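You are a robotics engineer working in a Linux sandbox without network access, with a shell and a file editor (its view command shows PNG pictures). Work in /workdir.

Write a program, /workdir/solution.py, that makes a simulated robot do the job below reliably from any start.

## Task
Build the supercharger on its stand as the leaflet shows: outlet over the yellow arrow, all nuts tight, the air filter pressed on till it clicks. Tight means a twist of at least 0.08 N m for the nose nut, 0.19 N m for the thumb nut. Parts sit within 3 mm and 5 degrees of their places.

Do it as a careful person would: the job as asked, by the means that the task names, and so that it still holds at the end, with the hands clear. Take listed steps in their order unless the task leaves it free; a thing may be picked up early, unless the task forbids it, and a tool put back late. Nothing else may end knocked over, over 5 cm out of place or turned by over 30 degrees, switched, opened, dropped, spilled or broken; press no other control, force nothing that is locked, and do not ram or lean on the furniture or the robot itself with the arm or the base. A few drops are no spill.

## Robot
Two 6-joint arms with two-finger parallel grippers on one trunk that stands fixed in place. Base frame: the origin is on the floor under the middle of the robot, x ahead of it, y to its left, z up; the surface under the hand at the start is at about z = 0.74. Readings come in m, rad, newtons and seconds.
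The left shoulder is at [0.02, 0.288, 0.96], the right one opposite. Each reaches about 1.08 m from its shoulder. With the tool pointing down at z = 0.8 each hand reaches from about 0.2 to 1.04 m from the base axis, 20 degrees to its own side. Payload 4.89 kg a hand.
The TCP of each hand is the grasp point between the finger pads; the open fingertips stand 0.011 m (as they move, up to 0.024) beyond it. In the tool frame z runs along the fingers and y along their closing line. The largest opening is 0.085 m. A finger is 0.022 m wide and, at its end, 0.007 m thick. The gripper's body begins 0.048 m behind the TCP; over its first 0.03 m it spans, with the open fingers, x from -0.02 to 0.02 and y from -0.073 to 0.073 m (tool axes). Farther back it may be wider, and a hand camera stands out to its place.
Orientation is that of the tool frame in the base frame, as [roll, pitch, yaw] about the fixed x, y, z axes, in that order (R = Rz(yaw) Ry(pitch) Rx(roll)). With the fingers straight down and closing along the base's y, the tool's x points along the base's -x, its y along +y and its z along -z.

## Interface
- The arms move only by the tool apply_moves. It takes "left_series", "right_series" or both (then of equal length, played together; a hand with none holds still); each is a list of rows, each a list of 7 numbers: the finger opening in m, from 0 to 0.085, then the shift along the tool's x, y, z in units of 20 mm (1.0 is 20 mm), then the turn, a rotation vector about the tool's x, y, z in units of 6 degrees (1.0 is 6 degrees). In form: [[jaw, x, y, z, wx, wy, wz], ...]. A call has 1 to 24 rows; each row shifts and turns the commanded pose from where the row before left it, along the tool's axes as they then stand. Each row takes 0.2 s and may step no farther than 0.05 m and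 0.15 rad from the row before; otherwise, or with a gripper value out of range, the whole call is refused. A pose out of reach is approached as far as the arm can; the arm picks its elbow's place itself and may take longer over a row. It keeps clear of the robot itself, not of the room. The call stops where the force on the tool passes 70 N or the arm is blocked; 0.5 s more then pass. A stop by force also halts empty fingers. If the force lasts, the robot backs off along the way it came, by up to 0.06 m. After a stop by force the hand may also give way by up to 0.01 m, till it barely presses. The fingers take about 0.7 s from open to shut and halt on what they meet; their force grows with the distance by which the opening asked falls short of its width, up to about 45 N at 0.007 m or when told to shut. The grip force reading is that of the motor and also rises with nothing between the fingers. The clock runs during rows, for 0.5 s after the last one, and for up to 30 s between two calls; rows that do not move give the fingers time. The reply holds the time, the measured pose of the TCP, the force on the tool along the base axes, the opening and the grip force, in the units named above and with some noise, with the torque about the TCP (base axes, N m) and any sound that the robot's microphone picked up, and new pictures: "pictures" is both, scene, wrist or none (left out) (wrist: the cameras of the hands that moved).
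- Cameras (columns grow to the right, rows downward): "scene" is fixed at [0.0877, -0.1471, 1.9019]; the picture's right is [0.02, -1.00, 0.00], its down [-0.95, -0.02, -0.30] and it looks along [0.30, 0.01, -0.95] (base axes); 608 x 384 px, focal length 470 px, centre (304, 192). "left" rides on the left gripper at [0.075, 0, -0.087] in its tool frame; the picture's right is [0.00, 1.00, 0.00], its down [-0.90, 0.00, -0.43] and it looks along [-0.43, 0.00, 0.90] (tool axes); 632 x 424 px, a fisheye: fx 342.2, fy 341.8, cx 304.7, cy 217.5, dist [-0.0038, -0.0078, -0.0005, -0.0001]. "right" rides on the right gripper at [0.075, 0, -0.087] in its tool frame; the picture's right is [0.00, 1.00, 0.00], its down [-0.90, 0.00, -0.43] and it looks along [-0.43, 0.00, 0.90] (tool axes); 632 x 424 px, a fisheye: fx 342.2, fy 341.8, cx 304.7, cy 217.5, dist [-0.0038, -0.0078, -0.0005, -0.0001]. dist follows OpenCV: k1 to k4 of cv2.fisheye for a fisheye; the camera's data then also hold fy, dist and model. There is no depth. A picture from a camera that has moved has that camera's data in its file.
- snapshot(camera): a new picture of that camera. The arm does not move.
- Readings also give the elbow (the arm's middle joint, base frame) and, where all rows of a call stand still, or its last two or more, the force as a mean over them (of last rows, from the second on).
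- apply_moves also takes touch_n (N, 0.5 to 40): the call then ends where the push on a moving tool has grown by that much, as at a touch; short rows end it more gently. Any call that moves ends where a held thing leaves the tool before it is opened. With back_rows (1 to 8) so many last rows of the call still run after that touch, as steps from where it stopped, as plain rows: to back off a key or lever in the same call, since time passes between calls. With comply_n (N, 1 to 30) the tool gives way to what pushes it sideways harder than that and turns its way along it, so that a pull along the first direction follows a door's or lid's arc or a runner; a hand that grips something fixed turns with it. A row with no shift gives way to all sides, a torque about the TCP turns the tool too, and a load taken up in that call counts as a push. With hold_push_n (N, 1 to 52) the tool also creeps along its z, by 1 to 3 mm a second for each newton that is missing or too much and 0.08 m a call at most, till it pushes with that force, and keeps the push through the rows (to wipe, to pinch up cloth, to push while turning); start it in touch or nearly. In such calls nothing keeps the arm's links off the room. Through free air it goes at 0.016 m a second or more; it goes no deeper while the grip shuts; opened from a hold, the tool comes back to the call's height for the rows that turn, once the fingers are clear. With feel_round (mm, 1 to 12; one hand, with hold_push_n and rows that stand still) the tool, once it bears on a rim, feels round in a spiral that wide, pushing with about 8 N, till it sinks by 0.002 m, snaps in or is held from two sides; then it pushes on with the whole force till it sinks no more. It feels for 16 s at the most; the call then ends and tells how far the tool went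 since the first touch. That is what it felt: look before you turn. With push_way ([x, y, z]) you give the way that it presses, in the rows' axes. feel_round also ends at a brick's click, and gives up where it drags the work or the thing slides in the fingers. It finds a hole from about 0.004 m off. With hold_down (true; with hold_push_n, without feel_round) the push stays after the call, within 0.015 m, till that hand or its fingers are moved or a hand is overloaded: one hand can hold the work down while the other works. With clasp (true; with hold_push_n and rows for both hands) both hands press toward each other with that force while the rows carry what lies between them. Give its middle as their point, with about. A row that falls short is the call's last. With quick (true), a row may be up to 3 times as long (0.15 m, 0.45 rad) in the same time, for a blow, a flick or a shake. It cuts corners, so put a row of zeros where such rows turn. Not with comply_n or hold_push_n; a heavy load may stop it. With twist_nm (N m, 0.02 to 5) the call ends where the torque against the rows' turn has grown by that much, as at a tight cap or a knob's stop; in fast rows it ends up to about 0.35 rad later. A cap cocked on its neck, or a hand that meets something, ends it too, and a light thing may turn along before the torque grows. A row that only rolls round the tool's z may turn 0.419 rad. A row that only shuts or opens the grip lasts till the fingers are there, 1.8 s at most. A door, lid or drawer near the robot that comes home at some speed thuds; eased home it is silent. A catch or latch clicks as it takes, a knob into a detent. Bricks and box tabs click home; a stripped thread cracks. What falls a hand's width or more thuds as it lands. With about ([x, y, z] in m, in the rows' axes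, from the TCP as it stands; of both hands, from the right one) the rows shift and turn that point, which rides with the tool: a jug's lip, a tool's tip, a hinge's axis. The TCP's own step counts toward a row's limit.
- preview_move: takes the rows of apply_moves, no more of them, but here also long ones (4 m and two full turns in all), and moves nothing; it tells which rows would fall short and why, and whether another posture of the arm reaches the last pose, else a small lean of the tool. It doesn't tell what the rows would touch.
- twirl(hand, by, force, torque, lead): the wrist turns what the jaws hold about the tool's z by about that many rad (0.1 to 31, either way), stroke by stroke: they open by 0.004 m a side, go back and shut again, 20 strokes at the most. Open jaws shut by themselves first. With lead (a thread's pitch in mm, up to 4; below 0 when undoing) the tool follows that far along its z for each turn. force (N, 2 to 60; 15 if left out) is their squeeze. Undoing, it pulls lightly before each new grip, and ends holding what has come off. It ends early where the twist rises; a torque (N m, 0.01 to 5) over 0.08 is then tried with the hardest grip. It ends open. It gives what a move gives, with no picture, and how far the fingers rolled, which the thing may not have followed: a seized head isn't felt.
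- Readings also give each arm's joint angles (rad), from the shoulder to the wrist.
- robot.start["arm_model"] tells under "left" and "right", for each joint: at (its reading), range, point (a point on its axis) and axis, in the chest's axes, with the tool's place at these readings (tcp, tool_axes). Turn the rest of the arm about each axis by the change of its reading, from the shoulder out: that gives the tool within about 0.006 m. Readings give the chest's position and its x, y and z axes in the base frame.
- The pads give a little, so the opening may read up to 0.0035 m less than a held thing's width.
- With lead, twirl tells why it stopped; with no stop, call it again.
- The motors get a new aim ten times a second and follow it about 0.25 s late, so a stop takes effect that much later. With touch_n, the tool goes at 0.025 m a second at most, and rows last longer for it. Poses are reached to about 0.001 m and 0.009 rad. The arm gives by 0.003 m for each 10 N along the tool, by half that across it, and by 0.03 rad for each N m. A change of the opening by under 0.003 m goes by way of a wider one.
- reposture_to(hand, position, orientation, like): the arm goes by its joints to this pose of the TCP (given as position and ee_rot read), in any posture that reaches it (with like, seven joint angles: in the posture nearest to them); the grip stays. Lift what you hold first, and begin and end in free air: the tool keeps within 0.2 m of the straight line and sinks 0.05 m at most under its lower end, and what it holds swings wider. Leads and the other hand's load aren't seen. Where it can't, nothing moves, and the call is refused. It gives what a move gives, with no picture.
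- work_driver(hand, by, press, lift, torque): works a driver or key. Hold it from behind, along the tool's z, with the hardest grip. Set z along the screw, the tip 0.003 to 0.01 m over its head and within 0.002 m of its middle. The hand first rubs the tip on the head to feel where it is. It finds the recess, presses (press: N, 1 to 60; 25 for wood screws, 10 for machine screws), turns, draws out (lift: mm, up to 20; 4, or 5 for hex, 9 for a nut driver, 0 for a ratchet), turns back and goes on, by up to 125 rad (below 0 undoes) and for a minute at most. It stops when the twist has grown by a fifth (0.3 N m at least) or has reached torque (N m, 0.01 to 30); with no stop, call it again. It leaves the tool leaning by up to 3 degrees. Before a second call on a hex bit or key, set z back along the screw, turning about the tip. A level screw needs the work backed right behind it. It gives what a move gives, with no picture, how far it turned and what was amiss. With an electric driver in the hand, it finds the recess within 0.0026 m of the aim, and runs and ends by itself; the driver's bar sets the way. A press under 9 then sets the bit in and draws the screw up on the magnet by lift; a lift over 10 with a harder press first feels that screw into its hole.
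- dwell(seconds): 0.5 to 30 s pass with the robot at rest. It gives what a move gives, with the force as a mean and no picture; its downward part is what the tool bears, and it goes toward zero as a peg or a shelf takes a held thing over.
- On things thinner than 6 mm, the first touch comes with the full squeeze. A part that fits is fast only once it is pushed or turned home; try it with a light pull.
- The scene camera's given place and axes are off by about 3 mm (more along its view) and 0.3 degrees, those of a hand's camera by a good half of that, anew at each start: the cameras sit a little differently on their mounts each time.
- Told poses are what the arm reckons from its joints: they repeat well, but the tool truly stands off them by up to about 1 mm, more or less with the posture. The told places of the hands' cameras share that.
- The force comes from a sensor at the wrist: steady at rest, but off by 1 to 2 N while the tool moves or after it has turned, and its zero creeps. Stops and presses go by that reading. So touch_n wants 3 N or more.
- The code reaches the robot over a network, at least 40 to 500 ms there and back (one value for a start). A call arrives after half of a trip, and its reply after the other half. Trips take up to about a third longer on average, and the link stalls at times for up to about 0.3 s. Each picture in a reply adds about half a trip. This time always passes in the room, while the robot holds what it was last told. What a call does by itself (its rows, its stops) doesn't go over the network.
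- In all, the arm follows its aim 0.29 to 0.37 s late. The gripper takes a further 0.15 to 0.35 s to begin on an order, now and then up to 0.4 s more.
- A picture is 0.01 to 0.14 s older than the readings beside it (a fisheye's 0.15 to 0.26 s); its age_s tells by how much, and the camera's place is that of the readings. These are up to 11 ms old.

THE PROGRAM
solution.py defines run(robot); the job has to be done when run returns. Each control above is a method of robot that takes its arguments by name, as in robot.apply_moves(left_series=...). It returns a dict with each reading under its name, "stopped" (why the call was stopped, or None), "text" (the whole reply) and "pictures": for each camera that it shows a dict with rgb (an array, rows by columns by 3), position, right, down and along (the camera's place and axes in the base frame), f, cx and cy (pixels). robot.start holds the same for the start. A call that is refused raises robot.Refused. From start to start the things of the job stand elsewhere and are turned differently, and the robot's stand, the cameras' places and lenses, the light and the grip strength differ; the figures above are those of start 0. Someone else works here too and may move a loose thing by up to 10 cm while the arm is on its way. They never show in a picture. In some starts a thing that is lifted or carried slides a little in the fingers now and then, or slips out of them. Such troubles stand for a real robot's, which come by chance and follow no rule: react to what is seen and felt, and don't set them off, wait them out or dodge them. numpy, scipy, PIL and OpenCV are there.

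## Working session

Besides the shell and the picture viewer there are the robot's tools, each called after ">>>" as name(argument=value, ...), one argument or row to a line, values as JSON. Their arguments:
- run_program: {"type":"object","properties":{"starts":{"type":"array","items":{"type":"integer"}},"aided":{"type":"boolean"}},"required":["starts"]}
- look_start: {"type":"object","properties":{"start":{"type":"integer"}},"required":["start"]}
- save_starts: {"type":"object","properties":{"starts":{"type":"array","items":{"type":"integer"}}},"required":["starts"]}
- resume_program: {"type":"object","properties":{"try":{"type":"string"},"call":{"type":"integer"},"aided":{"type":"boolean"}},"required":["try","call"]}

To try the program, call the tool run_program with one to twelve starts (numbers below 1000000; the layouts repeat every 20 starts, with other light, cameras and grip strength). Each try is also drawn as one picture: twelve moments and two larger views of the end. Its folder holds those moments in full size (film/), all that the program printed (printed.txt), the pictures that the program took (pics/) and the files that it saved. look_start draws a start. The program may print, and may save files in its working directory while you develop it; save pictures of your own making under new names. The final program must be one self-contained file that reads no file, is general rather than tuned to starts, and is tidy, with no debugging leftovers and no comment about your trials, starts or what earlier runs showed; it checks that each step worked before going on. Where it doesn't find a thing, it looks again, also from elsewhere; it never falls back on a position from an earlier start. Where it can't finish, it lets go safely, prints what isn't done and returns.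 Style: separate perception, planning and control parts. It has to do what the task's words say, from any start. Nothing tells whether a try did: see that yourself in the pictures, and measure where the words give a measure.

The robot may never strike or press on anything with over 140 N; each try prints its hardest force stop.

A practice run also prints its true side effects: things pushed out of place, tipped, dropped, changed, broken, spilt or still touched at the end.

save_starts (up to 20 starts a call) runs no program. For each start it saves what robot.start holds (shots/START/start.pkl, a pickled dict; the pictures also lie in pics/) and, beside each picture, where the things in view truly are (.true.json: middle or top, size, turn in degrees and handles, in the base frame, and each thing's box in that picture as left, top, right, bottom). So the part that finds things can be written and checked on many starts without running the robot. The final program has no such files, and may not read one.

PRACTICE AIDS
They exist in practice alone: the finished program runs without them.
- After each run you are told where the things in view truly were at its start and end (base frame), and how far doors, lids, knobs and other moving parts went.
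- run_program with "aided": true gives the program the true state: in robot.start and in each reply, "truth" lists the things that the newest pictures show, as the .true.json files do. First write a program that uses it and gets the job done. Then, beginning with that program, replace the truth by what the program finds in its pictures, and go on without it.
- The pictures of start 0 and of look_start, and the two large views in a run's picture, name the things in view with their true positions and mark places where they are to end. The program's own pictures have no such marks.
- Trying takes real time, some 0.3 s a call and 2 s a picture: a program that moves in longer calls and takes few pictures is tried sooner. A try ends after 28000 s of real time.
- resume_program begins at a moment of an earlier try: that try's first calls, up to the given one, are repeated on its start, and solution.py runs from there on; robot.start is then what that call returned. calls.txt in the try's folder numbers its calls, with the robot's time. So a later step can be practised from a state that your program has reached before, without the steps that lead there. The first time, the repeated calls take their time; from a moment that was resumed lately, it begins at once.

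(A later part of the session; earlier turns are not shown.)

```bash
cd /workdir; cat src/00_head.py src/10_kit.py
```

```text
"""Builds the supercharger on its stand, in the order of the leaflet.

Sections: geometry, the kit, perception, planning, control, the job.
Lengths are in metres and angles in radians unless a name says otherwise.
"""
import heapq
from copy import copy
from dataclasses import dataclass, field, replace
from functools import cached_property, lru_cache
from itertools import count, cycle, islice

import cv2
import numpy as np
from scipy.optimize import least_squares
from scipy.spatial import Delaunay, cKDTree
from scipy.spatial.transform import Rotation

# ======================================================================
# Geometry
# ======================================================================

MM = 0.001
DEG = np.pi / 180
UP = np.array([0.0, 0.0, 1.0])
LEVERS = np.repeat([1, 0.05], 3)        # a turn counts as the shift that it makes 5 cm out
FINGERS_DOWN = np.diag([-1.0, 1.0, -1.0])


def rot_z(angle):
    c, s = np.cos(angle), np.sin(angle)
    return np.array([[c, -s, 0], [s, c, 0], [0, 0, 1]])


def rot_y(angle):
    c, s = np.cos(angle), np.sin(angle)
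    return np.array([[c, 0, s], [0, 1, 0], [-s, 0, c]])


def wrap(angle, period=2 * np.pi):
    return (angle + period / 2) % period - period / 2


def heading(angle):
    return np.array([np.cos(angle), np.sin(angle), 0.0])


def unit(v):
    return v / (np.linalg.norm(v, axis=-1, keepdims=True) + 1e-12)


def gap(a, b):
    """Distance between two points as seen from above."""
    return float(np.hypot(a[0] - b[0], a[1] - b[1]))


def at_height(p, z):
    return np.array([p[0], p[1], z])


def mm(*values):
    return np.array(values, float) * MM


def grid(*ticks):
    return np.stack(np.meshgrid(*ticks, indexing="ij"), -1).reshape(-1, len(ticks))


@dataclass(frozen=True, eq=False)
class Frame:
    """Place of a thing: the middle of its foot, and its axes as columns."""
    origin: np.ndarray = field(default_factory=lambda: np.zeros(3))
    axes: np.ndarray = field(default_factory=lambda: np.eye(3))

    @property
    def yaw(self):
        return float(np.arctan2(-self.axes[0, 1], self.axes[1, 1]))

    @property
    def upright(self):
        """Whether it stands on its foot or on its head."""
        return abs(self.axes[2, 2]) > 0.9

    @property
    def inverse(self):
        return self.relative(Frame())

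    def to_world(self, points):
        return np.asarray(points) @ self.axes.T + self.origin

    def to_local(self, points):
        return (np.asarray(points) - self.origin) @ self.axes

    def carry(self, inner):
        return Frame(self.to_world(inner.origin), self.axes @ inner.axes)

    def relative(self, outer):
        return Frame(self.to_local(outer.origin), self.axes.T @ outer.axes)

    def step_to(self, other):
        """Shift and rotation vector from this frame to the other, along this one's axes."""
        step = self.relative(other)
        return np.r_[step.origin, Rotation.from_matrix(step.axes).as_rotvec()]

    def distance_to(self, other):
        return float(np.linalg.norm(self.step_to(other) * LEVERS))

    def stepped(self, step):
        return self.carry(Frame(step[:3], Rotation.from_rotvec(step[3:]).as_matrix()))

    def shifted(self, by):
        return Frame(self.origin + by, self.axes)

    def turned(self, turn, about):
        return Frame(about + turn @ (self.origin - about), turn @ self.axes)


@dataclass(frozen=True, eq=False)
class Pose:
    """A tool pose with a level closing line; tilt swings the fingertips toward the heading yaw."""
    p: np.ndarray
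    yaw: float
    tilt: float = 0.0

    @classmethod
    def nearest(cls, frame):
        along = frame.axes[:, 2]
        return cls(frame.origin, frame.yaw, float(np.arctan2(along @ heading(frame.yaw), -along[2])))

    @cached_property
    def frame(self):
        return Frame(self.p, rot_z(self.yaw) @ rot_y(-self.tilt) @ FINGERS_DOWN)

    def shifted(self, by):
        return replace(self, p=self.p + by)

    def at(self, z):
        return replace(self, p=at_height(self.p, z))

    def swung(self, angle, about):
        return Pose(about + rot_z(angle) @ (self.p - about), self.yaw + angle, self.tilt)


def outside_by(excess):
    """Signed distance to a body, from how far a point exceeds it along each of its directions."""
    return np.linalg.norm(np.maximum(excess, 0), axis=-1) + np.minimum(excess.max(-1), 0)


def circle(radius, z):
    """Points round a circle about the z axis, and their tangents."""
    angle = np.linspace(0, 2 * np.pi, int(np.clip(radius / (0.3 * MM), 20, 90)), endpoint=False)
    c, s = np.cos(angle), np.sin(angle)
    return np.c_[radius * c, radius * s, np.full_like(c, z)], np.c_[-s, c, np.zeros_like(c)]


def segment(a, b):
    """Points along a straight line, and their tangents."""
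    count = int(np.clip(np.linalg.norm(b - a) / (2 * MM), 1, 30))
    share = (np.arange(count)[:, None] + 0.5) / count
    return a + share * (b - a), np.tile(unit(b - a), (count, 1))


@dataclass(frozen=True, eq=False)
class Tube:
    """A cylinder about the z axis of its frame; crisp names those of its edges that show in a picture."""
    radius: float
    low: float
    high: float
    bore: float
    paint: str
    crisp: str
    frame: Frame

    @property
    def bounds(self):
        return np.array([[-self.radius, -self.radius, self.low], [self.radius, self.radius, self.high]])

    @property
    def hull(self):
        return np.vstack([circle(self.radius, z)[0][::2] for z in np.linspace(self.low, self.high, 3)])

    def distance(self, q, hollow):
        rho = np.hypot(q[..., 0], q[..., 1])
        across = np.maximum(rho - self.radius, self.bore - rho if hollow and self.bore else -1)
        return outside_by(np.stack([across, np.maximum(self.low - q[..., 2], q[..., 2] - self.high)], -1))

    def edges(self, eye):
        found = [circle(r, z) for r in (self.radius, self.bore) if r
                 for end, z in (("foot", self.low), ("top", self.high)) if end in self.crisp]
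        for z, end_shows in ((self.low, eye[2] < self.low), (self.high, eye[2] > self.high)) * ("outline" in self.crisp):
            points, tangents = circle(self.radius, z)
            outermost = (points[:, :2] @ eye[:2] > self.radius ** 2) != end_shows
            found.append((points[outermost], tangents[outermost]))
        span = np.hypot(eye[0], eye[1])
        if span > self.radius and "sides" in self.crisp:
            for side in (-1, 1):
                foot = self.radius * heading(np.arctan2(eye[1], eye[0]) + side * np.arccos(self.radius / span))
                found.append(segment(foot + self.low * UP, foot + self.high * UP))
        return found


@dataclass(frozen=True, eq=False)
class Ball:
    radius: float
    paint: str
    frame: Frame

    @property
    def bounds(self):
        return np.outer([-1, 1], np.full(3, self.radius))

    @property
    def hull(self):
        return self.radius * unit(grid(*np.linspace(*self.bounds, 4).T))

    def distance(self, q, hollow):
        return np.linalg.norm(q, axis=-1) - self.radius

    def edges(self, eye):
        sine = self.radius / np.linalg.norm(eye)
        facing = Rotation.align_vectors([eye], [UP])[0]
        return [tuple(facing.apply(v) for v in circle(self.radius * np.sqrt(1 - sine ** 2), self.radius * sine))]


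@dataclass(frozen=True, eq=False)
class Box:
    bounds: np.ndarray
    paint: str
    crisp: str
    frame: Frame

    @property
    def hull(self):
        return grid(*np.linspace(*self.bounds, 5).T)

    def distance(self, q, hollow):
        return outside_by(np.maximum(self.bounds[0] - q, q - self.bounds[1]))

    def edges(self, eye):
        corner = grid(*self.bounds.T)
        return [segment(corner[i], corner[i | bit]) for i in range(8) for bit in (1, 2, 4)
                if not i & bit and ("sides" if bit == 1 else "top" if i & 1 else "foot") in self.crisp]


def tube(radius, low, high, paint, bore=0, crisp="top sides foot", at=(0, 0, 0), axes=np.eye(3)):
    """A Tube, from sizes in millimetres."""
    return Tube(*mm(radius, low, high, bore), paint, crisp, Frame(mm(*at), axes))


def box(x, y, z, paint, crisp="top sides foot", axes=np.eye(3)):
    """A Box, from its three ranges in millimetres."""
    return Box(np.sort(np.array([x, y, z]).T * MM, axis=0), paint, crisp, Frame(axes=axes))


class Shape:
    """A rigid thing as a union of painted solids; other solids round it may hide some of its edges."""

    def __init__(self, *solids, among=()):
        self.solids, self.among = solids, among

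    def placed(self, frame):
        """The solids as they stand when the shape is at that place."""
        return [replace(solid, frame=frame.carry(solid.frame)) for solid in self.solids]

    def distance(self, points, hollow=True):
        return np.min([s.distance(s.frame.to_local(points), hollow) for s in self.solids], axis=0)

    @lru_cache(maxsize=None)
    def shell(self, step, offset=0.0):
        """Points a step apart on the outside, or that far off it, with their normals and paints."""
        points, normals, paints = [], [], []
        for solid in self.solids:
            low, high = solid.bounds + np.array([[-1], [1]]) * (offset + 0.45 * step)
            q = grid(*[np.linspace(a, b, int((b - a) / step) + 2) for a, b in zip(low, high)])
            miss = solid.distance(q, False) - offset
            q, miss = q[abs(miss) < step / 2], miss[abs(miss) < step / 2]
            normal = unit(np.stack([solid.distance(q + d, False) - solid.distance(q - d, False)
                                    for d in 1e-5 * np.eye(3)], -1))
            q = q - normal * miss[:, None]
            keep = self.distance(solid.frame.to_world(q + 0.1 * MM * normal), not offset) > offset
            if not offset:
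                keep &= solid.distance(q, True) < 0.1 * MM
            points.append(solid.frame.to_world(q[keep]))
            normals.append(normal[keep] @ solid.frame.axes.T)
            paints += [solid.paint] * keep.sum()
        return np.vstack(points), np.vstack(normals), np.array(paints)

    def hides(self, points, eye):
        """Which points the shape covers as seen from the eye."""
        steps = 0.4 * MM * np.arange(2, 40) ** 1.6
        rays = points[:, None] + unit(eye - points)[:, None] * steps[:, None]
        return (self.distance(rays) < -0.12 * MM).any(axis=1)

    def edges(self, eye):
        """The edge points that show from the eye, and their tangents."""
        points, tangents = [], []
        for solid in self.solids:
            others = [other for other in self.solids if other is not solid and other.paint == solid.paint]
            for p, t in solid.edges(solid.frame.to_local(eye)):
                p = solid.frame.to_world(p)
                free = Shape(*others).distance(p) > 0.1 * MM if others else np.ones(len(p), bool)
                points.append(p[free])
                tangents.append(t[free] @ solid.frame.axes.T)
        points, tangents = np.vstack(points), np.vstack(tangents)
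        shown = ~Shape(*self.solids, *self.among).hides(points, eye)
        return points[shown], tangents[shown]


# ======================================================================
# The kit and the hand (sizes in millimetres)
# ======================================================================

QUARTERS = np.arange(4) * 90 * DEG
STUDS = [71 * heading(angle) for angle in QUARTERS]
STUD_TOP = 144 * MM
SHAFT_TOP = 146 * MM
LYING = rot_y(90 * DEG)
HEADFIRST = rot_y(180 * DEG)
BENCH_TOP = 0.74
CRADLE = 3 * MM

STAND = Shape(
    box((-95.1, 95.1), (-95.1, 95.1), (0, 10), "slate", crisp="top"),
    box((-46, -36), (-78, -42), (9, 10.3), "gold", crisp=""),
    box((-76, -62), (-75, -25), (9, 10.3), "gold", crisp=""),
    *[tube(3.7, 10, 13, "grey", crisp="top", at=corner) for corner in grid([-86, 86], [-86, 86], [0])],
    tube(44, 10, 26, "grey", bore=28.8, crisp="top"),
    tube(28.7, 10, 20, "grey", crisp=""),
    tube(13, 20, 20.6, "copper", bore=9.3, crisp="top"),
    *[box((40, 71), (-9, 9), (10, 26), "grey", crisp="top", axes=rot_z(angle)) for angle in QUARTERS],
    *[tube(10.6, 10, 26, "grey", crisp="top", at=stud) for stud in STUDS],
    *[tube(2.75, 26, 143, "steel", crisp="sides", at=stud) for stud in STUDS],
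    *[tube(2.1, 143, 144, "steel", crisp="top", at=stud) for stud in STUDS])
RACK = Shape(
    box((-25, 25), (-23, 177), (0, 8), "grey"),
    tube(16, 8, 22, "grey"),
    *[tube(2.5, 8, 28, "steel", at=(0, 48 + 36 * peg, 0), crisp="") for peg in range(4)])
LEANING = rot_y(-63 * DEG)
LEAFLET = Shape(box((0, 300), (-210, 210), (-2, 0), "grey", crisp="top", axes=LEANING))
LEAFLET_FOOT = Shape(*[box(x, y, (-1, 0), paint, axes=LEANING) for paint, x, y in (
    ("grey", (0, 25), (-210, 210)), ("grey", (25, 150), (-210, -185)), ("grey", (25, 150), (185, 210)),
    ("bench", (-30, 0), (-240, 240)), ("bench", (0, 100), (-240, -210)), ("bench", (0, 100), (210, 240)))])


@dataclass(frozen=True, eq=False)
class Kind:
    """A sort of part: what it looks like and how it is held."""
    name: str
    shape: Shape
    height: float
    radius: float
    width: float           # between the pads
    hold: float            # height of the fingertips over its foot
    count: int = 1
    symmetry: int = 0      # how often it repeats in a turn; 0 if it is round
    reversible: bool = False


def kind(name, solids, height, radius, width, hold, **traits):
    return Kind(name, Shape(*solids), *mm(height, radius, width, hold), **traits)


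ROTOR = kind("rotor", [
    tube(11.5, 24, 61, "dark", crisp="sides foot"), tube(9.5, 61, 65, "dark", crisp=""),
    tube(7, 65, 79.3, "steel"), tube(4.9, 0, 132, "steel", crisp="top sides"), tube(2.8, 132, 144, "steel")],
    height=144, radius=12, width=10, hold=105)
STATOR = kind("stator", [
    tube(22.6, 0, 5, "copper", bore=13, crisp="foot"), tube(23.8, 5, 45, "dark", crisp="sides"),
    tube(23, 45, 50, "copper", bore=13, crisp="top")],
    height=50, radius=24, width=48, hold=38, reversible=True)
JACKET = kind("cooling jacket", [tube(28.9, 0.5, 57.5, "red", bore=24.5)],
              height=58, radius=29, width=58, hold=48, reversible=True)
SPACER = kind("spacer", [tube(6.8, 0.3, 54.6, "black", crisp="outline sides")],
              height=55, radius=7, width=13.5, hold=41, count=4, reversible=True)
PLATE = kind("back plate", [
    tube(56, 0, 8, "grey", bore=13.2), tube(20, 8, 18, "grey", bore=13.2),
    *[box((50, 66), (-7, 7), (0, 8), "grey", axes=rot_z(angle), crisp="") for angle in QUARTERS],
    *[tube(10, 0.5, 8, "grey ear", bore=4.5, at=stud) for stud in STUDS]],
    height=18, radius=81, width=40, hold=9.5, symmetry=4)
BEARING = kind("bearing", [
    tube(13, 0.3, 11.5, "steel", bore=5.3), tube(13, 11, 11.6, "grey", bore=11, crisp=""),
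    tube(11, 11, 12, "rose", bore=7.6, crisp="top")],
    height=12, radius=13, width=26, hold=6, reversible=True)
SEAL = kind("seal ring", [tube(29, 0, 16, "green", bore=20)],
            height=16, radius=29, width=58, hold=4, reversible=True)
COLLAR = kind("shaft collar", [tube(8.4, 0.3, 9.7, "copper", bore=5.2)],
              height=10, radius=8.5, width=16.5, hold=3, reversible=True)
WHEEL = kind("compressor wheel", [
    tube(30, 0, 2.5, "gold"), tube(22, 2.5, 8, "gold", crisp=""), tube(15, 8, 20, "gold", crisp=""),
    tube(8.7, 20, 26.3, "gold", bore=5.1, crisp="top")],
    height=26, radius=30, width=58.5, hold=0.9)
NOSE_NUT = kind("nose nut", [tube(8.5, 0, 10.8, "purple", crisp="sides foot"), Ball(8.9 * MM, "purple", Frame(mm(0, 0, 10.8)))],
                height=20, radius=9, width=17.2, hold=3)
VOLUTE = kind("volute", [
    tube(54, 0, 30, "steel", crisp=""), tube(38, 30, 44, "grey", bore=22.5, crisp=""),
    tube(25.8, 44, 70, "grey", bore=22.5),
    *[tube(9, 0.5, 30, "steel", bore=4.5, at=stud, crisp="sides foot") for stud in STUDS],
    *[tube(9, 30, 36.7, "grey ear", bore=4.5, at=stud, crisp="top") for stud in STUDS],
    tube(16, 0, 60, "steel", at=(0, -46.5, 20), axes=LYING, crisp="sides"),
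    tube(16, 60, 110, "grey pipe", at=(0, -46.5, 20), axes=LYING, crisp="sides top")],
    height=70, radius=81, width=52, hold=47, symmetry=1)
THUMB_NUT = kind("thumb nut", [tube(7, 0, 5, "steel", crisp=""), tube(12.2, 5.5, 16.8, "gold", bore=3.2)],
                 height=17, radius=12.5, width=24.8, hold=4, count=4)
COUPLER = kind("outlet coupler", [tube(20.5, 0, 46, "blue", bore=16.5)],
               height=46, radius=20.5, width=40.7, hold=10, reversible=True)
FILTER = kind("air filter", [
    tube(29.5, 1, 13, "black"), tube(28, 13, 50, "red", crisp=""), tube(25.9, 50, 54.5, "black")],
    height=55, radius=30, width=53, hold=32)
PLAINEST_FIRST = [SEAL, NOSE_NUT, COUPLER, PLATE, VOLUTE, WHEEL, JACKET, FILTER, STATOR, THUMB_NUT, BEARING, COLLAR,
                  SPACER, ROTOR]

ROTOR_IN_RACK = Frame(mm(0, 0, 10))
FULL_RACK = Shape(*RACK.solids, *ROTOR.shape.placed(ROTOR_IN_RACK))

WIDEST = 0.085
PALM = 0.048
PAD_HALF_WIDTH = 0.011
CAMERA = mm(75, 0, -87)


def fingertip(opening):
    """How far the fingertips stand beyond the TCP."""
    return np.sqrt(0.05715 ** 2 - (opening / 2 - 0.0049) ** 2) - 0.0325


def fingers(opening_mm):
    """Pads and linkage in the tool's frame."""
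    half, tip = opening_mm / 2, fingertip(opening_mm * MM) / MM
    links = [(11, half, half + 7.5, tip - 38, tip), (14, half, half + 20, tip - 45, tip - 34),
             (20, half, half + 32, tip - 66, tip - 41), (20, min(half, 20), 66, -95, -62),
             (14, half, (half + 32 + 66) / 2, -62, tip - 60)]
    return Shape(*[box((-depth, depth), (side * inner, side * outer), (low, high), "black")
                   for side in (-1, 1) for depth, inner, outer, low, high in links])


@lru_cache(maxsize=None)
def hand_points(opening_mm):
    """Points on the fingers, body, camera and wrist in the tool's frame."""
    near = Shape(*fingers(opening_mm).solids, box((-20, 20), (-45, 45), (-95, -48), "black"))
    far = Shape(tube(45, -300, -78, "black"), box((35, 100), (-25, 25), (-130, -72), "black"))
    return np.vstack([near.shell(5 * MM)[0], far.shell(10 * MM)[0]])
```

```bash
cd /workdir; cat src/30_bench.py
```

```text
@dataclass(eq=False)
class Part:
    kind: Kind
    frame: Frame
    merit: float = 1.0     # how well the pictures showed it there

    @property
    def middle(self):
        return self.frame.to_world(UP * self.kind.height / 2)

    @property
    def solids(self):
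        return self.kind.shape.placed(self.frame)


def turns(count, span=2 * np.pi):
    return [Frame(axes=rot_z(span * i / count)) for i in range(count)]


def resting(kind, axes):
    """The frame of a part that rests with these axes, with its middle over the origin."""
    middle = UP * (kind.height / 2 if abs(axes[2, 2]) > 0.9 else kind.radius)
    return Frame(middle - axes[:, 2] * kind.height / 2, axes)


def rests(kind, toppled):
    """The ways in which a part is laid out, or may come to rest after a fall, each as a list of its turns."""
    if kind.symmetry:
        return [turns(24 // kind.symmetry, 2 * np.pi / kind.symmetry)]
    lying = [turn.carry(resting(kind, LYING)) for turn in (turns(10, np.pi) if kind.reversible else turns(20))]
    return [ways for ways, possible in (([Frame()], kind is not ROTOR and (toppled or kind is not COUPLER)),
                                        (lying, kind is not WHEEL and (toppled or kind in (SPACER, COUPLER))),
                                        ([resting(kind, HEADFIRST)], toppled and kind in (THUMB_NUT, FILTER))) if possible]


def measure(part, views, reaches=(6, 3, 2)):
    """A resting part at the place where its edges fit the pictures, with the merit of that sighting."""
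    kind = part.kind
    views = [view for view in views if view.shows(part.middle)] or views
    turn = 0.1 if kind.symmetry or not part.frame.upright else 0
    fit = fit_edges(kind.shape, part.frame, views, [4 * MM, 4 * MM, 0, 0, 0, turn], reaches=reaches)
    colour = likeness(kind.shape, fit.frame.origin[None], fit.frame.axes, views)[0]
    return Part(kind, fit.frame, colour * fit.support)


def pinched(part, view):
    """Where a resting part is once the pads have shut on it, which should move it only along their closing line."""
    shape, level = part.kind.shape, rot_z(view.tool.yaw)
    turn = 0.05 if part.kind.symmetry or not part.frame.upright else 0
    frame = part.frame.shifted(-view.tool.axes[:, 1] * view.tool.to_local(part.middle)[1])
    fit = fit_edges(shape, frame, [view], [0.3 * MM, MM, 0, 0, 0, turn], axes=level)
    others = [fit_edges(shape, frame.shifted(off * level[:, 0]), [view], [2 * MM, MM, 0, 0, 0, turn], axes=level)
              for off in mm(-10, -5, 0, 5, 10)] if fit.support < 0.75 else []
    return max([replace(fit, support=fit.support + 0.2)] + others, key=lambda fit: fit.support).frame


def seen_grip(kind, grip, view, usual=0.0):
    """How a part sits in the hand by one picture, given how it sat last and the support that its edges had then.

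    A picture hardly tells how far off a thing is, so a slide is taken to go downward unless that fits badly.
    """
    level, last = rot_z(view.tool.yaw), view.tool.carry(grip)
    fit = fit_edges(kind.shape, last, [view], [0.2 * MM, 0.3 * MM, 2 * MM, 0, 0.005, 0], reaches=(4, 3, 2), axes=level)
    if fit.support < 0.78 * usual:
        pads = view.tool.to_world(mm(0, 0, 10))
        guesses = [last.turned(level @ rot_y(angle) @ level.T, pads).shifted(-slide * UP)
                   for angle in np.arange(-3, 4) * 5 * DEG for slide in mm(0, 5, 10, 16)]
        fits = [fit_edges(kind.shape, guess, [view], [0.5 * MM, 0.5 * MM, 3 * MM, 0, 0.04, 0], reaches=(7, 4, 2), axes=level)
                for guess in guesses]
        best = max(fits, key=lambda fit: fit.support - 8 * last.distance_to(fit.frame))
        fit = best if best.support > fit.support + 0.12 else fit
    return replace(fit, frame=view.tool.relative(fit.frame))


def calibrate(stand, views):
    """The stand's true place and how one hand's camera sits on its mount, from several of its pictures."""
    stand = climb(STAND, stand, views, 8 * MM, 3 * DEG)[1]
    return fit_edges(STAND, stand, views, [5 * MM, 5 * MM, 0.1 * MM, 0, 0, 0.05], [2 * MM] * 3 + [0.003] * 3,
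                     reaches=(8, 5, 3, 2, 2))


def find_stand(views):
    """The stand's rough place, or None."""
    spots = grid(np.arange(0.25, 1.1, 0.02), np.arange(-0.6, 0.6, 0.02), [BENCH_TOP])
    found = search(STAND, turns(24), spots, 0.02, views, 3)
    return found[0][1] if found and found[0][0] > 0.25 else None


class Bench:
    """What is known of the things on the bench."""
    BELIEVED = 0.16        # the least merit of a sighting that is the best on the whole bench
    PLAIN = 0.3            # and of one that was only compared with its surroundings

    def __init__(self, stand):
        self.stand = stand
        self.outline = self.rack = self.leaflet = self.cradle = None
        self.loose, self.seated = [], []
        self.refuted = []      # sightings that a closer look did not bear out
        self.balked = []       # poses in which a pick came to nothing

    @property
    def top(self):
        return self.stand.origin[2]

    def missing(self, kind):
        return kind.count - sum(part.kind is kind for part in self.loose + self.seated)

    def on_stand(self, part):
        return abs(self.stand.to_local(part.middle)[:2]).max() < STAND.solids[0].bounds[1, 0] + part.kind.radius

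    @property
    def fixtures(self):
        return STAND.placed(self.stand) + (RACK.placed(self.rack) if self.rack else [])

    def known_solids(self, but=None):
        """The leaflet and all the parts that were found."""
        solids = LEAFLET.placed(self.leaflet) if self.leaflet else []
        return solids + [solid for part in self.loose + self.seated if part is not but for solid in part.solids]

    def in_front_of(self, part, eye):
        """The solids that may hide some of a part from the eye."""
        return [solid for solid in self.fixtures + self.known_solids(but=part)
                if np.hypot(*(solid.frame.to_world(solid.hull) - eye)[:, :2].T).min() < gap(part.middle, eye) + part.kind.radius]

    def floor(self, spots):
        height = np.full(len(spots), self.top)
        for frame, shape in ((self.stand, STAND), (self.rack, RACK)):
            if frame:
                low, high = shape.solids[0].bounds
                local = frame.to_local(spots)[:, :2]
                height[((local > low[:2]) & (local < high[:2])).all(1)] += high[2]
        return height

    def spots(self, step, near, within, radius=0.0):
        """Places where a thing of that radius could rest, each at the height of what it would rest on."""
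        spots = grid(*[near[i] + np.arange(-within, within + step / 2, step) for i in (0, 1)], [self.top])
        spots = spots[(np.hypot(*(spots - near)[:, :2].T) <= within) & (self.outline.find_simplex(spots[:, :2]) >= 0)
                      & (np.hypot(*(spots - self.stand.origin)[:, :2].T) > 0.04 + 1.2 * radius)]
        if self.leaflet:
            local = self.leaflet.to_local(spots)
            spots = spots[(local[:, 0] < 0) | (abs(local[:, 1]) > 0.21)]
        spots[:, 2] = self.floor(spots)
        return spots

    def find_outline(self, views):
        """The bench top is the largest patch that all pictures show in its colour."""
        ticks = [self.stand.origin[i] + np.arange(-0.7, 0.7, 0.01) for i in (0, 1)]
        cells = grid(*ticks, [self.top]).reshape(len(ticks[0]), -1, 3)
        pixels = [view.project(cells) for view in views]
        bare = sum(view.paint("bench", p) * view.sees(p, self.top) for view, p in zip(views, pixels))
        seen = sum(view.sees(p, self.top) for view, p in zip(views, pixels))
        patch = cv2.morphologyEx((bare > 0.7 * seen + 0.1).astype(np.uint8), cv2.MORPH_OPEN, np.ones((3, 3)))
        _, labels, stats, _ = cv2.connectedComponentsWithStats(patch)
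        large = 1 + np.flatnonzero(stats[1:, cv2.CC_STAT_AREA] > 0.2 * stats[1:, cv2.CC_STAT_AREA].max())
        middle, size, angle = cv2.minAreaRect(cells[np.isin(labels, large), :2].astype(np.float32))
        self.outline = Delaunay(cv2.boxPoints((middle, (size[0] + 0.02, size[1] + 0.02), angle)))

    def find_leaflet(self, views):
        facing_robot = [Frame(axes=rot_z(angle * DEG)) for angle in range(-40, 41, 8)]
        found = search(LEAFLET_FOOT, facing_robot, self.spots(0.02, self.stand.origin, 0.45), 0.02, views, 3)
        if found and found[0][0] > 0.3:
            spread = [10 * MM, 10 * MM, 0, 0, 0, 0.05]
            self.leaflet = fit_edges(LEAFLET, found[0][1], views, spread, reaches=(12, 6, 3)).frame

    def find_rack(self, views, near, within):
        """The rack, and the rotor that stands in it."""
        places = [frame for _, frame in search(FULL_RACK, turns(24), self.spots(0.012, near, within), 0.012, views, 3)]
        fits = [fit_edges(FULL_RACK, frame, views, [5 * MM, 5 * MM, 0, 0, 0, 0.1], reaches=(7, 4, 2)) for frame in places]
        best = max(fits, key=lambda fit: fit.support, default=None)
        if best and best.support > 0.45:
            rotor = Part(ROTOR, best.frame.carry(ROTOR_IN_RACK))
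            self.rack = best.frame
            self.loose += [rotor] if measure(rotor, views, (2,)).merit > self.BELIEVED else []

    def sightings(self, kind, views, near, within, toppled):
        """Candidates for parts of a kind, the best first."""
        step = float(np.clip(0.7 * kind.radius, 5 * MM, 15 * MM))
        spots = self.spots(step, near, within, kind.radius)
        if kind is COUPLER:
            spots[:, 2] += CRADLE * (np.hypot(*(spots - self.cradle)[:, :2].T) < 0.02 if self.cradle is not None else 1)
        found = [measure(Part(kind, frame), views) for ways in rests(kind, toppled)
                 for _, frame in search(kind.shape, ways, spots, step, views, self.missing(kind) + 2)]
        return sorted(found, key=lambda part: (
            any(other.kind is kind and gap(other.middle, part.middle) < 0.01 for other in self.refuted), -part.merit))

    def take_stock(self, views, near, within, toppled=False, least=BELIEVED):
        """Looks in the pictures for the parts that are missing; what is found is blotted out for the next ones."""
        if self.missing(ROTOR):
            self.find_rack(views, near, within)
        views = [view.without(self.known_solids()).behind(self.fixtures) for view in views]
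        for kind in filter(self.missing, PLAINEST_FIRST):
            bright = [] if kind is SPACER else STAND.placed(self.stand)[1:]
            for part in self.sightings(kind, [view.without(bright) for view in views], near, within, toppled):
                if self.missing(kind) and measure(part, views, (2,)).merit > least:
                    self.loose.append(part)
                    views = [view.without(part.solids) for view in views]
                    if kind is COUPLER and self.cradle is None:
                        self.cradle = part.middle

    def forget(self, parts):
        self.refuted += parts
        self.loose = [part for part in self.loose if part not in parts]

    def check(self, part, *views):
        """The part as all the pictures show it, or None if the first one does not show it near its place."""
        twins = [solid for other in self.loose if other.kind is part.kind and other is not part for solid in other.solids]
        views = [view.without(twins).behind(self.in_front_of(part, view.eye)) for view in views]
        around = grid(*[np.arange(-12, 13, 2)] * 2, [0]) * MM
        guesses = [part.frame] + [frame for view in views
                                  for _, frame in search(part.kind.shape, [part.frame], around, 2 * MM, [view], 2)]
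        found, both = (max((measure(Part(part.kind, frame), some, (4, 3, 2)) for frame in guesses),
                           key=lambda seen: seen.merit * np.interp(gap(seen.middle, part.middle), mm(4, 12), [1, 0.55]))
                       for some in (views[:1], views))
        if found.merit < 0.75 * self.BELIEVED:
            return None
        return both if both.merit > 0.7 * found.merit else found

    def seating(self, kind, place, way_out, views):
        """How well the pictures show a part at a place on the stand, and how far it stands off along the way out."""
        assembly = Shape(*STAND.placed(self.stand), *[solid for part in self.seated for solid in part.solids])
        shape = Shape(*kind.shape.solids, among=assembly.placed(place.inverse))
        axes = Rotation.align_vectors([way_out], [UP])[0].as_matrix()
        fit = fit_edges(shape, place, views, [0.3 * MM, 0.3 * MM, 2 * MM, 0, 0, 0], reaches=(4, 3, 2), axes=axes)
        return fit.support, float((fit.frame.origin - place.origin) @ way_out)

    def review(self, view, target):
        """Checks a part and its neighbours against a new picture, and follows those that were moved."""
        around = target.middle
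        neighbours = [part for part in self.loose if gap(part.middle, around) < 0.14 and view.shows(part.middle)]
        doubted = [part for part in {target, *neighbours} if not self.check(part, view)]
        self.forget(doubted)
        if doubted:
            self.take_stock([view], around, 0.22, least=self.PLAIN)
        self.loose += [part for part in doubted if part is not target and self.missing(part.kind)]
```

```bash
cd /workdir; cat src/40_plan.py
```

```text
# ======================================================================
# Planning
# ======================================================================

class Reach:
    """Closed-form kinematics of one arm in its elbow-up posture."""
    ROLL_LIMIT = 2.85
    NEAREST_WRIST = 0.17

    def __init__(self, model, chest):
        point, axis = np.array(model["point"]), np.array(model["axis"])
        self.base = point[0] + chest

        def in_plane(a, b):
            return float(np.linalg.norm(np.cross(point[a] - point[b], axis[1])))

        self.farthest_wrist = in_plane(3, 1) + in_plane(4, 3) - 0.008
        self.offset = float((point[5] - point[0]) @ axis[1])
        self.wrist_link = abs(float((point[6] - point[5]) @ axis[5]))
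        self.tool_link = abs(float((np.array(model["tcp"]) - point[5]) @ axis[6]))

    def solve(self, pose):
        """Heading of the arm's plane, distance of the wrist from the shoulder, roll of the tool."""
        x_axis, _, z_axis = pose.frame.axes.T
        centre = pose.p - self.tool_link * z_axis - self.base
        radius = max(np.hypot(*centre[:2]), abs(self.offset) + 1e-6)
        bearing = np.arctan2(centre[1], centre[0]) - np.arcsin(self.offset / radius)
        link = unit(np.cross(z_axis, heading(bearing + np.pi / 2)))
        wrist = centre - self.wrist_link * link
        roll = np.arctan2(np.cross(link, -x_axis) @ z_axis, link @ -x_axis)
        return bearing, float(np.hypot(wrist @ heading(bearing), wrist[2])), float(roll)

    def allows(self, *poses):
        for pose in poses:
            _, stretch, roll = self.solve(pose)
            if not self.NEAREST_WRIST < stretch < self.farthest_wrist or abs(roll) > self.ROLL_LIMIT:
                return False
        return True

    def bearing(self, point):
        return self.solve(Pose(point, 0.0))[0]

    def unwound_yaw(self, pose):
        """The pose's yaw, counted so that going from one to another keeps the wrist off its stop."""
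        bearing, _, roll = self.solve(pose)
        return bearing - roll + wrap(pose.yaw - bearing + roll)

    def between(self, a, b, share, swing):
        """A pose on the way from a to b: on the straight line, or swinging round the arm's base."""
        p = a.p + share * (b.p - a.p)
        if swing:
            ends = [complex(*(end.p - self.base)[:2]) for end in (a, b)]
            radius = abs(ends[0]) + share * (abs(ends[1]) - abs(ends[0]))
            angle = np.angle(ends[0]) + share * np.angle(ends[1] / ends[0])
            p = at_height(self.base + radius * heading(angle), p[2])
        yaw = (1 - share) * self.unwound_yaw(a) + share * self.unwound_yaw(b)
        return Pose(p, yaw, a.tilt + share * (b.tilt - a.tilt))

    def vantage(self, target, z, yaw, slant):
        """A pose at that height from which the hand's camera has the target so far off the tool's axis, or None."""
        for yaw in ([] if yaw is None else [yaw]) + [self.bearing(target)]:
            for tilt in sorted(np.arange(-25, 56, 5) * DEG, key=abs):
                camera = Pose(np.zeros(3), yaw, tilt).frame.to_world(CAMERA)
                ahead = (z + camera[2] - target[2]) * np.tan(tilt + slant)
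                pose = Pose(at_height(target - camera - ahead * heading(yaw), z), yaw, tilt)
                if self.allows(pose):
                    return pose
        return None


class Room:
    """How much room there is round the things on the bench."""
    AMPLE = 20 * MM

    def __init__(self, bench, but=None, keep=lambda points: slice(None)):
        things = [(STAND, bench.stand), (RACK, bench.rack), (LEAFLET, bench.leaflet)]
        things += [(part.kind.shape, part.frame) for part in bench.loose + bench.seated if part is not but]
        points = np.vstack([frame.to_world(shape.shell(8 * MM if shape is LEAFLET else 3 * MM)[0])
                            for shape, frame in things if frame])
        self.tree, self.floor = cKDTree(points[keep(points)]), bench.top

    def around(self, points):
        return min(self.AMPLE, self.tree.query(points, distance_upper_bound=self.AMPLE)[0].min())

    def for_hand(self, pose, opening):
        points = pose.frame.to_world(hand_points(round(opening / MM)))
        body = points[np.linalg.norm(points - pose.p, axis=1) > 0.08]
        return min(self.around(points), body[:, 2].min() - self.floor)

    def height_across(self, reach, a, b, body):
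        """The lowest height at which the points of hand and load swing from a to b well clear of everything."""
        shares = np.linspace(0, 1, 3 + int(gap(a.p, b.p) / 0.025 + abs(reach.unwound_yaw(a) - reach.unwound_yaw(b)) / 0.25))
        z = max(a.p[2], b.p[2])
        swept = [reach.between(a.at(z), b.at(z), share, True).frame.to_world(body) for share in shares]
        rise = max(0.0, self.floor + 0.085 - min(points[:, 2].min() for points in swept))
        while rise < 0.3 and any(self.around(points + rise * UP) < 0.012 for points in swept):
            rise += 0.01
        return z + rise


@dataclass(frozen=True, eq=False)
class Seat:
    """Where a part belongs. It comes in against the z axis of the frame."""
    kind: Kind
    frame: Frame
    stroke: float          # how far from home it first meets what it goes on or into
    sill: float = 0.0      # the fingertips must stay so far over its foot
    lead: float = 0.0      # for a nut: how far from home its thread takes
    twist: float = 0.0     # for a nut: the twist that counts as tight, in N m
    push: str = ""         # for a part that is pushed home: "press" or "click"

    @property
    def way_out(self):
        return self.frame.axes[:, 2]

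    @property
    def by_weight(self):
        """Whether the part goes home and stays there by its own weight."""
        return not self.lead and not self.push

    def on(self, stand):
        return replace(self, frame=stand.carry(self.frame))

    @cached_property
    def choices(self):
        """All ways of sitting there that are equally good."""
        return [self.frame.carry(turn).carry(flip) for turn in turns(self.kind.symmetry or 24)
                for flip in [Frame()] + [Frame(UP * self.kind.height, HEADFIRST)] * self.kind.reversible]

    def holds(self, part):
        """Grasps for taking a part there, with their costs. A short part that is on its side is stood up first."""
        return [(0.0, *grasp) for grasp in grasps(part) if part.frame.upright or part.kind.height > 40 * MM]

    def places(self, plan):
        """Where a part that is picked that way may end, with the costs."""
        return [(0.0, place) for place in self.choices]


class Spare(Seat):
    """A free place on the bench, where a part is set down as it was or tipped toward the way it has to be."""

    def holds(self, part):
        return [(cost, *grasp) for cost, some in ((0.0, grasps(part)), (3.0, makeshift_grasps(part))) for grasp in some]

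    def quarters_off(self, frame):
        """How many quarter turns a part is from the way in which it is best picked."""
        rise = round(frame.axes[2, 2])
        return abs(rise) if self.kind in (ROTOR, COUPLER) else 1 - (abs(rise) if self.kind.reversible else rise)

    def places(self, plan):
        kind, line = self.kind, plan.pick.frame.axes[:, 1]
        fewest = max(self.quarters_off(plan.part.frame) - 1, 0)
        for tip in [0] if kind.symmetry or kind is WHEEL else [0, -90 * DEG, 90 * DEG]:
            rest = resting(kind, Rotation.from_rotvec(tip * line).as_matrix() @ plan.part.frame.axes)
            cost = 12.0 * (self.quarters_off(rest) - fewest)
            yield from ((cost, self.frame.carry(turn).carry(rest)) for turn in turns(12))


def seat(kind, height, meets, at=(0, 0, 0), yaw=0.0, sill=0, lead=0, **fastening):
    """An upright Seat, from heights over the bench in millimetres."""
    return Seat(kind, Frame(mm(*at) + mm(0, 0, height), rot_z(yaw)), *mm(meets - height, sill, lead), **fastening)


LEAFLET_STEPS = [
    seat(ROTOR, 2, 26), seat(STATOR, 20, 146), seat(JACKET, 23, 146),
    *[seat(SPACER, 26, 144, stud) for stud in STUDS],
    seat(PLATE, 81, 146), seat(BEARING, 87, 146, sill=13.5), seat(SEAL, 89, 146), seat(COLLAR, 99, 146, sill=7.5),
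    seat(WHEEL, 109, 146), seat(NOSE_NUT, 135.5, 146, lead=6.3, twist=0.08), seat(VOLUTE, 89, 155, yaw=-90 * DEG),
    *[seat(THUMB_NUT, 124.5, 144, stud, lead=6.5, twist=0.19) for stud in STUDS],
    Seat(COUPLER, Frame(mm(-46.5, -74.8, 108), rot_z(-90 * DEG) @ LYING), 36 * MM, push="press"),
    seat(FILTER, 147, 159, push="click")]

PITCH = 1 * MM
SPARE = 12 * MM         # the jaws open so much wider than a part
STEEPEST = 52 * DEG


def pinch(point, yaw, tilt, width):
    """The pose in which pads that are shut to a width have their lowest corner level with a point between them."""
    inset = PAD_HALF_WIDTH * (1 - 0.8 * min(abs(tilt) / (45 * DEG), 1))
    tips = (point + np.sign(tilt) * (PAD_HALF_WIDTH * np.cos(tilt) - inset) * heading(yaw)
            + PAD_HALF_WIDTH * abs(np.sin(tilt)) * UP)
    pose = Pose(tips, yaw, tilt)
    return pose.shifted(-fingertip(width) * pose.frame.axes[:, 2])


def lowest_tip(pose, width):
    return pose.p[2] - fingertip(width) * np.cos(pose.tilt) - PAD_HALF_WIDTH * abs(np.sin(pose.tilt))


def hold_points(part):
    """Where the fingertips go on a part, and the width between the pads there."""
    kind, axis = part.kind, part.frame.axes[:, 2]
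    if part.frame.upright:
        width = kind.width if kind.reversible or axis[2] > 0 else 2 * kind.radius
        return [part.middle + (kind.hold - kind.height / 2) * UP], width
    offsets = {side * max(kind.hold + 3 * MM - kind.height / 2, 0) for side in (1, -1)[:1 + kind.reversible]}
    return [part.middle + offset * axis - min(kind.radius - 1.5 * MM, 10 * MM) * UP for offset in offsets], kind.width


def headings(part):
    """The yaws in which the pads face the round side of a part."""
    if part.frame.upright:
        return part.frame.yaw + np.arange(0, 360, 15) * DEG
    return np.arctan2(part.frame.axes[1, 2], part.frame.axes[0, 2]) + np.array([0, np.pi])


def grasps(part):
    """Poses in which the fingers can shut on a part, each with the width between them."""
    points, width = hold_points(part)
    tilts = (0, 8, 16, 24, 34, 45) if part.frame.upright else (0, 15, 30, 39, 45, 51)
    return [(pinch(point, yaw, tilt * DEG, width), width)
            for tilt in sorted({*tilts, *np.negative(tilts)}) for yaw in headings(part) for point in points]


def makeshift_grasps(part):
    """Grasps that are only good for getting a part out of a tight spot: shallow, off centre or by its ends."""
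    kind, (points, width) = part.kind, hold_points(part)
    shallow = part.middle[2] + (kind.height / 2 - 5 * MM if part.frame.upright else -1.2 * MM)
    ways = [(point, yaw, width) for point in points for yaw in headings(part)]
    if not part.frame.upright and kind.height + SPARE < WIDEST:
        ways += [(at_height(part.middle, points[0][2]), yaw + 90 * DEG, kind.height) for yaw in headings(part)]
    return [(pinch(at_height(point, z) + aside * heading(yaw), yaw, tilt * DEG, width), width)
            for point, yaw, width in ways for z in {point[2], np.clip(shallow, point[2], point[2] + 9 * MM) if kind is not WHEEL else point[2]}
            for aside in mm(-6, 0, 6) for tilt in ((0, -16, 16) if part.frame.upright else (0, -16, 16, -34, 34))]


def hover(part, pick, width):
    """The pose just short of the part from which the fingers go straight in."""
    top = part.middle[2] + (part.kind.height / 2 if part.frame.upright else part.kind.radius)
    return pick.shifted(-pick.frame.axes[:, 2] * (top + 0.015 - lowest_tip(pick, width)) / np.cos(pick.tilt))


def tool_pose(place, grip):
    """The pose of the tool that brings a part held with that grip to a place."""
    pose = Pose.nearest(place.carry(grip.inverse))
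    return pose.shifted(place.origin - pose.frame.to_world(grip.origin))


def shortfall(seat, home, width):
    """How far short of home the hand must let go, to keep its tips over the sill and its palm off the post."""
    if not seat.frame.upright:
        return 0.0
    foot = seat.frame.origin[2]
    return max(0.0, foot + seat.sill - lowest_tip(home, width), foot + seat.stroke + 3 * MM - PALM - home.p[2])


@dataclass(frozen=True)
class Plan:
    side: str
    part: Part
    pick: Pose
    width: float
    place: Frame = None     # which of the seat's choices the part takes

    @property
    def home(self):
        return tool_pose(self.place, self.pick.frame.relative(self.part.frame))


def squeeze_cost(room):
    return np.inf if room < 4 * MM else 4 * (1 - room / Room.AMPLE) ** 3


class Planner:
    """Ways for either arm to take a part to a seat."""

    def __init__(self, bench, reaches, part, seat):
        self.reaches, self.part, self.seat, self.balked = reaches, part, seat, bench.balked
        self.at_pick = lru_cache(maxsize=None)(lambda level: room_round(bench, part, level))
        self.at_seat = room_at(bench, seat, part)
        self.seat_costs = {}

    def posture_cost(self, side, pick):
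        reach = self.reaches[side]
        return 3 * abs(pick.tilt) + 0.15 * abs(reach.solve(pick)[2]) + 4 * abs(self.part.middle[1] - reach.base[1])

    def pick_cost(self, plan):
        poses = plan.pick, hover(self.part, plan.pick, plan.width)
        if not self.reaches[plan.side].allows(*poses, plan.pick.shifted(0.1 * UP)):
            return np.inf
        room = self.at_pick(round(lowest_tip(plan.pick, plan.width), 4))
        return (squeeze_cost(min(room.for_hand(pose, plan.width + SPARE) for pose in poses))
                + 2 * sum(plan.pick.frame.distance_to(pose.frame) < 0.025 for pose in self.balked))

    def seat_cost(self, plan):
        seat, reach = self.seat, self.reaches[plan.side]
        tool = plan.place.carry(self.part.frame.relative(plan.pick.frame))
        if abs(tool.axes[2, 1]) > 0.03 or -tool.axes[2, 2] < np.cos(STEEPEST):
            return np.inf
        home = Pose.nearest(tool)
        key = (plan.side, *np.round([*home.p * 500, *heading(home.yaw) * 20, home.tilt * 20]))
        if key not in self.seat_costs:
            short = shortfall(seat, home, plan.width)
            ends = [home.shifted(seat.way_out * way) for way in (short, seat.stroke + 0.02)]
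            swings = [ends[0].swung(angle, seat.frame.origin) for angle in (-0.8, 0.8) if seat.lead]
            self.seat_costs[key] = np.inf if not reach.allows(*ends, *swings) else (
                squeeze_cost(min(self.at_seat.for_hand(pose, plan.width + SPARE) for pose in ends))
                + 0.15 * abs(reach.solve(home)[2]) + 30 * short)
        return self.seat_costs[key]

    def plans(self, side_in_use):
        """Yields whole plans with their costs, the cheapest first; each is worked out only when its turn comes."""
        order = count()
        queue = [(cost + self.posture_cost(side, pick) + 0.4 * (side != side_in_use), next(order),
                  Plan(side, self.part, pick, width))
                 for cost, pick, width in self.seat.holds(self.part) for side in self.reaches]
        heapq.heapify(queue)
        while queue and np.isfinite(queue[0][0]):
            cost, _, plan = heapq.heappop(queue)
            if plan.place:
                yield cost, plan
                continue
            cost += self.pick_cost(plan)
            for more, place in self.seat.places(plan) if np.isfinite(cost) else []:
                whole = replace(plan, place=place)
                heapq.heappush(queue, (cost + more + self.seat_cost(whole), next(order), whole))


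def room_round(bench, part, level):
    """The room for a hand that picks a part with its fingertips at a level, leaving out what is under them."""
    return Room(bench, part, lambda points: points[:, 2] > level - MM)


def room_at(bench, seat, part):
    """The room for a hand at a seat, leaving out what is under its fingertips or between them."""
    sill = seat.frame.origin[2] + max(seat.sill, seat.kind.hold) - MM if seat.frame.upright else bench.top
    return Room(bench, part, lambda points: (points[:, 2] > sill)
                & (np.hypot(*seat.frame.to_local(points)[:, :2].T) > seat.kind.width / 2))


def ranked_plans(bench, reaches, parts, seat, side_in_use):
    planners = [Planner(bench, reaches, part, seat).plans(side_in_use) for part in parts]
    return (plan for _, plan in heapq.merge(*planners, key=lambda item: item[0]))


def spare_seat(bench, reaches, parts):
    """A place near the stand, with room all round, to which one of the parts can be taken."""
    spots = bench.spots(0.02, bench.stand.origin, 0.35)
    inside = np.all([bench.outline.find_simplex((spots + 0.1 * heading(a))[:, :2]) >= 0 for a in QUARTERS], axis=0)
    tree = Room(bench).tree
    room = np.minimum(tree.query(spots + 0.02 * UP)[0], tree.query(spots + 0.15 * UP)[0] - 0.03)
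    merit = np.minimum(room, 0.08) - 0.1 * np.linalg.norm(spots - bench.stand.origin, axis=1) - ~inside
    for _ in range(8):
        aside = Spare(parts[0].kind, Frame(spots[merit.argmax()]), 0.0, sill=MM)
        if any(ranked_plans(bench, reaches, parts, aside, None)):
            break
        merit[np.linalg.norm(spots - aside.frame.origin, axis=1) < 0.07] -= 1
    return aside


def turning_arc(reach, room, pose, axis, opening):
    """How far a hand on a nut can swing back, and on, about the nut's axis."""
    def farthest(step):
        angle = 0.0
        while abs(angle) < 2 * np.pi:
            swung = pose.swung(angle + step, axis)
            if not reach.allows(swung) or room.for_hand(swung, opening) < 4 * MM:
                break
            angle += step
        return angle

    return farthest(0.1), farthest(-0.1)
```

```bash
cd /workdir; cat src/50_control.py
```

```text
# ======================================================================
# Control
# ======================================================================

class Setback(Exception):
    """A step did not work out; it can be tried again."""


class NoWay(Setback):
    """Neither arm has room or reach for a move."""


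class Arm:
    """One arm with its hand and camera."""
    ROW_UNITS = np.repeat([20 * MM, 6 * DEG], 3)
    MOST_ROWS = 24

    def __init__(self, robot, side):
        self.robot, self.side = robot, side
        self.heard = set()         # sounds since the last part was picked
        self.reach = Reach(robot.start["arm_model"][side], np.array(robot.start["chest position"]))
        self.read(robot.start)
        self.aim = self.frame      # the commanded pose, from which the next rows count
        self.tool_in_camera = told_camera(robot.start["pictures"][side]).relative(self.frame)
        self.mount = Frame()
        self.stand = None          # the stand's place as this arm reckons it
        self.jaws = WIDEST         # the commanded opening
        self.spread = WIDEST       # the opening with which it last went for a part
        self.carried = None        # width of what it should be carrying

    def read(self, reply):
        self.reply = reply
        self.frame = Frame(np.array(reply[f"{self.side}_position"]),
                           Rotation.from_euler("xyz", reply[f"{self.side}_ee_rot"]).as_matrix())
        self.opening = reply[f"{self.side}_opening"]
        self.force = np.array(reply[f"{self.side}_ft_force"])
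        self.heard |= {sound for sound in ("snap", "click", "crack") if sound in str(reply.get("heard"))}

    @property
    def pose(self):
        return Pose.nearest(self.aim)

    @property
    def stopped(self):
        return self.reply.get("stopped") or ""

    @property
    def empty(self):
        return self.opening < self.jaws + 2.5 * MM

    def look(self):
        picture = self.robot.snapshot(camera=self.side)["pictures"][self.side]
        return View(picture, told_camera(picture).carry(self.tool_in_camera), self.opening, self.mount)

    def steps(self, poses):
        frames = [self.aim] + [pose.frame for pose in poses]
        return np.array([a.step_to(b) for a, b in zip(frames, frames[1:])])

    def steps_along(self, pose_at, stride, turn):
        """The fewest equal steps along a path that keep within a stride and a turn."""
        number = 1
        while True:
            steps = self.steps([pose_at((i + 1) / number) for i in range(number)])
            excess = (np.linalg.norm(steps.reshape(-1, 2, 3), axis=2) / [stride, turn]).max()
            if excess <= 1 or number > 200:
                return steps
            number = max(number + 1, int(number * excess))

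    def series(self, steps):
        return {f"{self.side}_series": [[self.jaws, *(step / self.ROW_UNITS).tolist()] for step in steps]}

    def follow_aim(self, steps):
        """Works out where a call has left the commanded pose: at its end, or as far along as the tool got."""
        passed = []
        for step in steps:
            share = self.aim.step_to(self.frame) @ (step * LEVERS ** 2) / (step @ (step * LEVERS ** 2) + 1e-12)
            passed.append(self.aim.stepped(step * np.clip(share, 0, 1)))
            self.aim = self.aim.stepped(step)
        if self.stopped:
            self.aim = min(passed, key=self.frame.distance_to)
        if self.frame.distance_to(self.aim) > 5 * MM:
            self.aim = self.frame

    def play(self, steps, **options):
        self.read(self.robot.apply_moves(**self.series(steps), pictures="none", **options))
        self.follow_aim(steps)

    def move(self, goal, stride=0.048, turn=0.145, swing=False, **options):
        """Goes to a pose; tells whether it got through without a stop."""
        for _ in range(12):
            start = self.pose
            steps = self.steps_along(lambda share: self.reach.between(start, goal, share, swing), stride, turn)
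            self.play(steps[:self.MOST_ROWS], **options)
            if self.carried and not self.holds(self.carried):
                self.carried = None
                raise Setback("it slipped in the fingers")
            if self.stopped or len(steps) <= self.MOST_ROWS:
                break
        return not self.stopped

    def go(self, goal, **options):
        """A move through free air, where the measured pose helps to keep track of the commanded one."""
        for _ in range(2):
            if not self.move(goal, **options):
                break
            self.aim = self.aim.stepped(self.aim.step_to(self.frame) * np.repeat([0.5, 0.2], 3))
            if np.linalg.norm(self.frame.origin - goal.p) < 5 * MM:
                return
        raise Setback(f"the {self.side} hand did not get through")

    def settle(self, goal):
        for _ in range(2):
            if np.linalg.norm(self.frame.origin - goal.p) > 0.5 * MM:
                self.go(goal)

    def feel(self, goal, force, stride=2 * MM):
        """Goes toward a pose till it meets something; tells whether it did."""
        return not self.move(goal, stride=stride, touch_n=force)

    def give_way(self, along):
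        """The commanded pose, moved aside by what pushes the tool across a direction."""
        push = self.force - (self.force @ along) * along
        return self.pose.shifted(unit(push) * np.clip((np.linalg.norm(push) - 2) * 0.25 * MM, 0, 1.5 * MM))

    def feel_round(self, way):
        """Searches for the hole with what the hand holds, pressing that way."""
        self.play(np.zeros((2, 6)), hold_push_n=10, feel_round=5, push_way=(way @ self.aim.axes).tolist())
        self.aim = Frame(self.frame.origin, self.aim.axes)

    def travel(self, goal, room, load=None):
        """Goes up, across and down to a pose, clear of all that is known; load is points in the tool's frame."""
        body = hand_points(round(self.jaws / MM))
        z = room.height_across(self.reach, self.pose, goal, body if load is None else np.vstack([body, load]))
        if z > self.pose.p[2] + 3 * MM:
            self.move(self.pose.at(z))
        brisk = dict(stride=0.08, turn=0.3, quick=True) if load is None else {}
        if z > goal.p[2] + 3 * MM:
            self.move(goal.at(z), swing=True, **brisk)
            self.go(goal)
        else:
            self.go(goal, swing=True, **brisk)

    def can_reach(self, poses):
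        """Asks the robot whether the arm gets through these poses."""
        path = [self.reach.between(a, b, share, True)
                for a, b in zip([self.pose] + poses, poses) for share in (1 / 3, 2 / 3, 1)]
        try:
            return "fall short" not in self.robot.preview_move(**self.series(self.steps(path)))["text"]
        except self.robot.Refused:
            return False

    def set_jaws(self, opening):
        self.jaws, self.carried = float(np.clip(opening, 0, WIDEST)), None
        self.play(np.zeros((1, 6)))

    def shut_on(self, width):
        """Grips hard; tells whether something of that width is between the pads."""
        self.set_jaws(width - 10 * MM)
        self.carried = width if self.holds(width) else None
        return bool(self.carried)

    def let_go(self):
        """Opens the fingers as wide as they came in, and draws them back."""
        self.set_jaws(max(self.jaws, self.spread, 0 if self.empty else self.opening + 8 * MM))
        self.move(self.pose.shifted(-self.aim.axes[:, 2] * 0.03), stride=0.02)

    def holds(self, width):
        return abs(self.opening - width) < 3 * MM

    def stroke(self, angle, axis, sink=0.0):
        """Swings about an upright axis while sinking; tells how far it got."""
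        start = self.pose
        yaw = self.reach.unwound_yaw(start)
        steps = self.steps_along(lambda share: start.swung(share * angle, axis).shifted(-share * sink * UP), 0.04, 0.4)
        self.play(steps[:self.MOST_ROWS], quick=True)
        return self.reach.unwound_yaw(self.pose) - yaw

    def twist(self, axis):
        """The torque on the tool about an upright axis; it grows as a nut resists tightening."""
        return self.reply[f"{self.side}_ft_torque"][2] + np.cross(self.frame.origin - axis, self.force)[2]

    def tighten(self, axis, width, target):
        """Turns a nut on in small steps with the hardest grip, till it takes that twist; gives the most that it took."""
        self.set_jaws(self.jaws)
        slack = most = self.twist(axis)
        self.shut_on(width)
        for _ in range(30):
            self.stroke(-0.03, axis)
            most = max(most, self.twist(axis))
            if most - slack > target:
                break
        self.set_jaws(width + 8 * MM)
        return most - max(slack, self.twist(axis))
```

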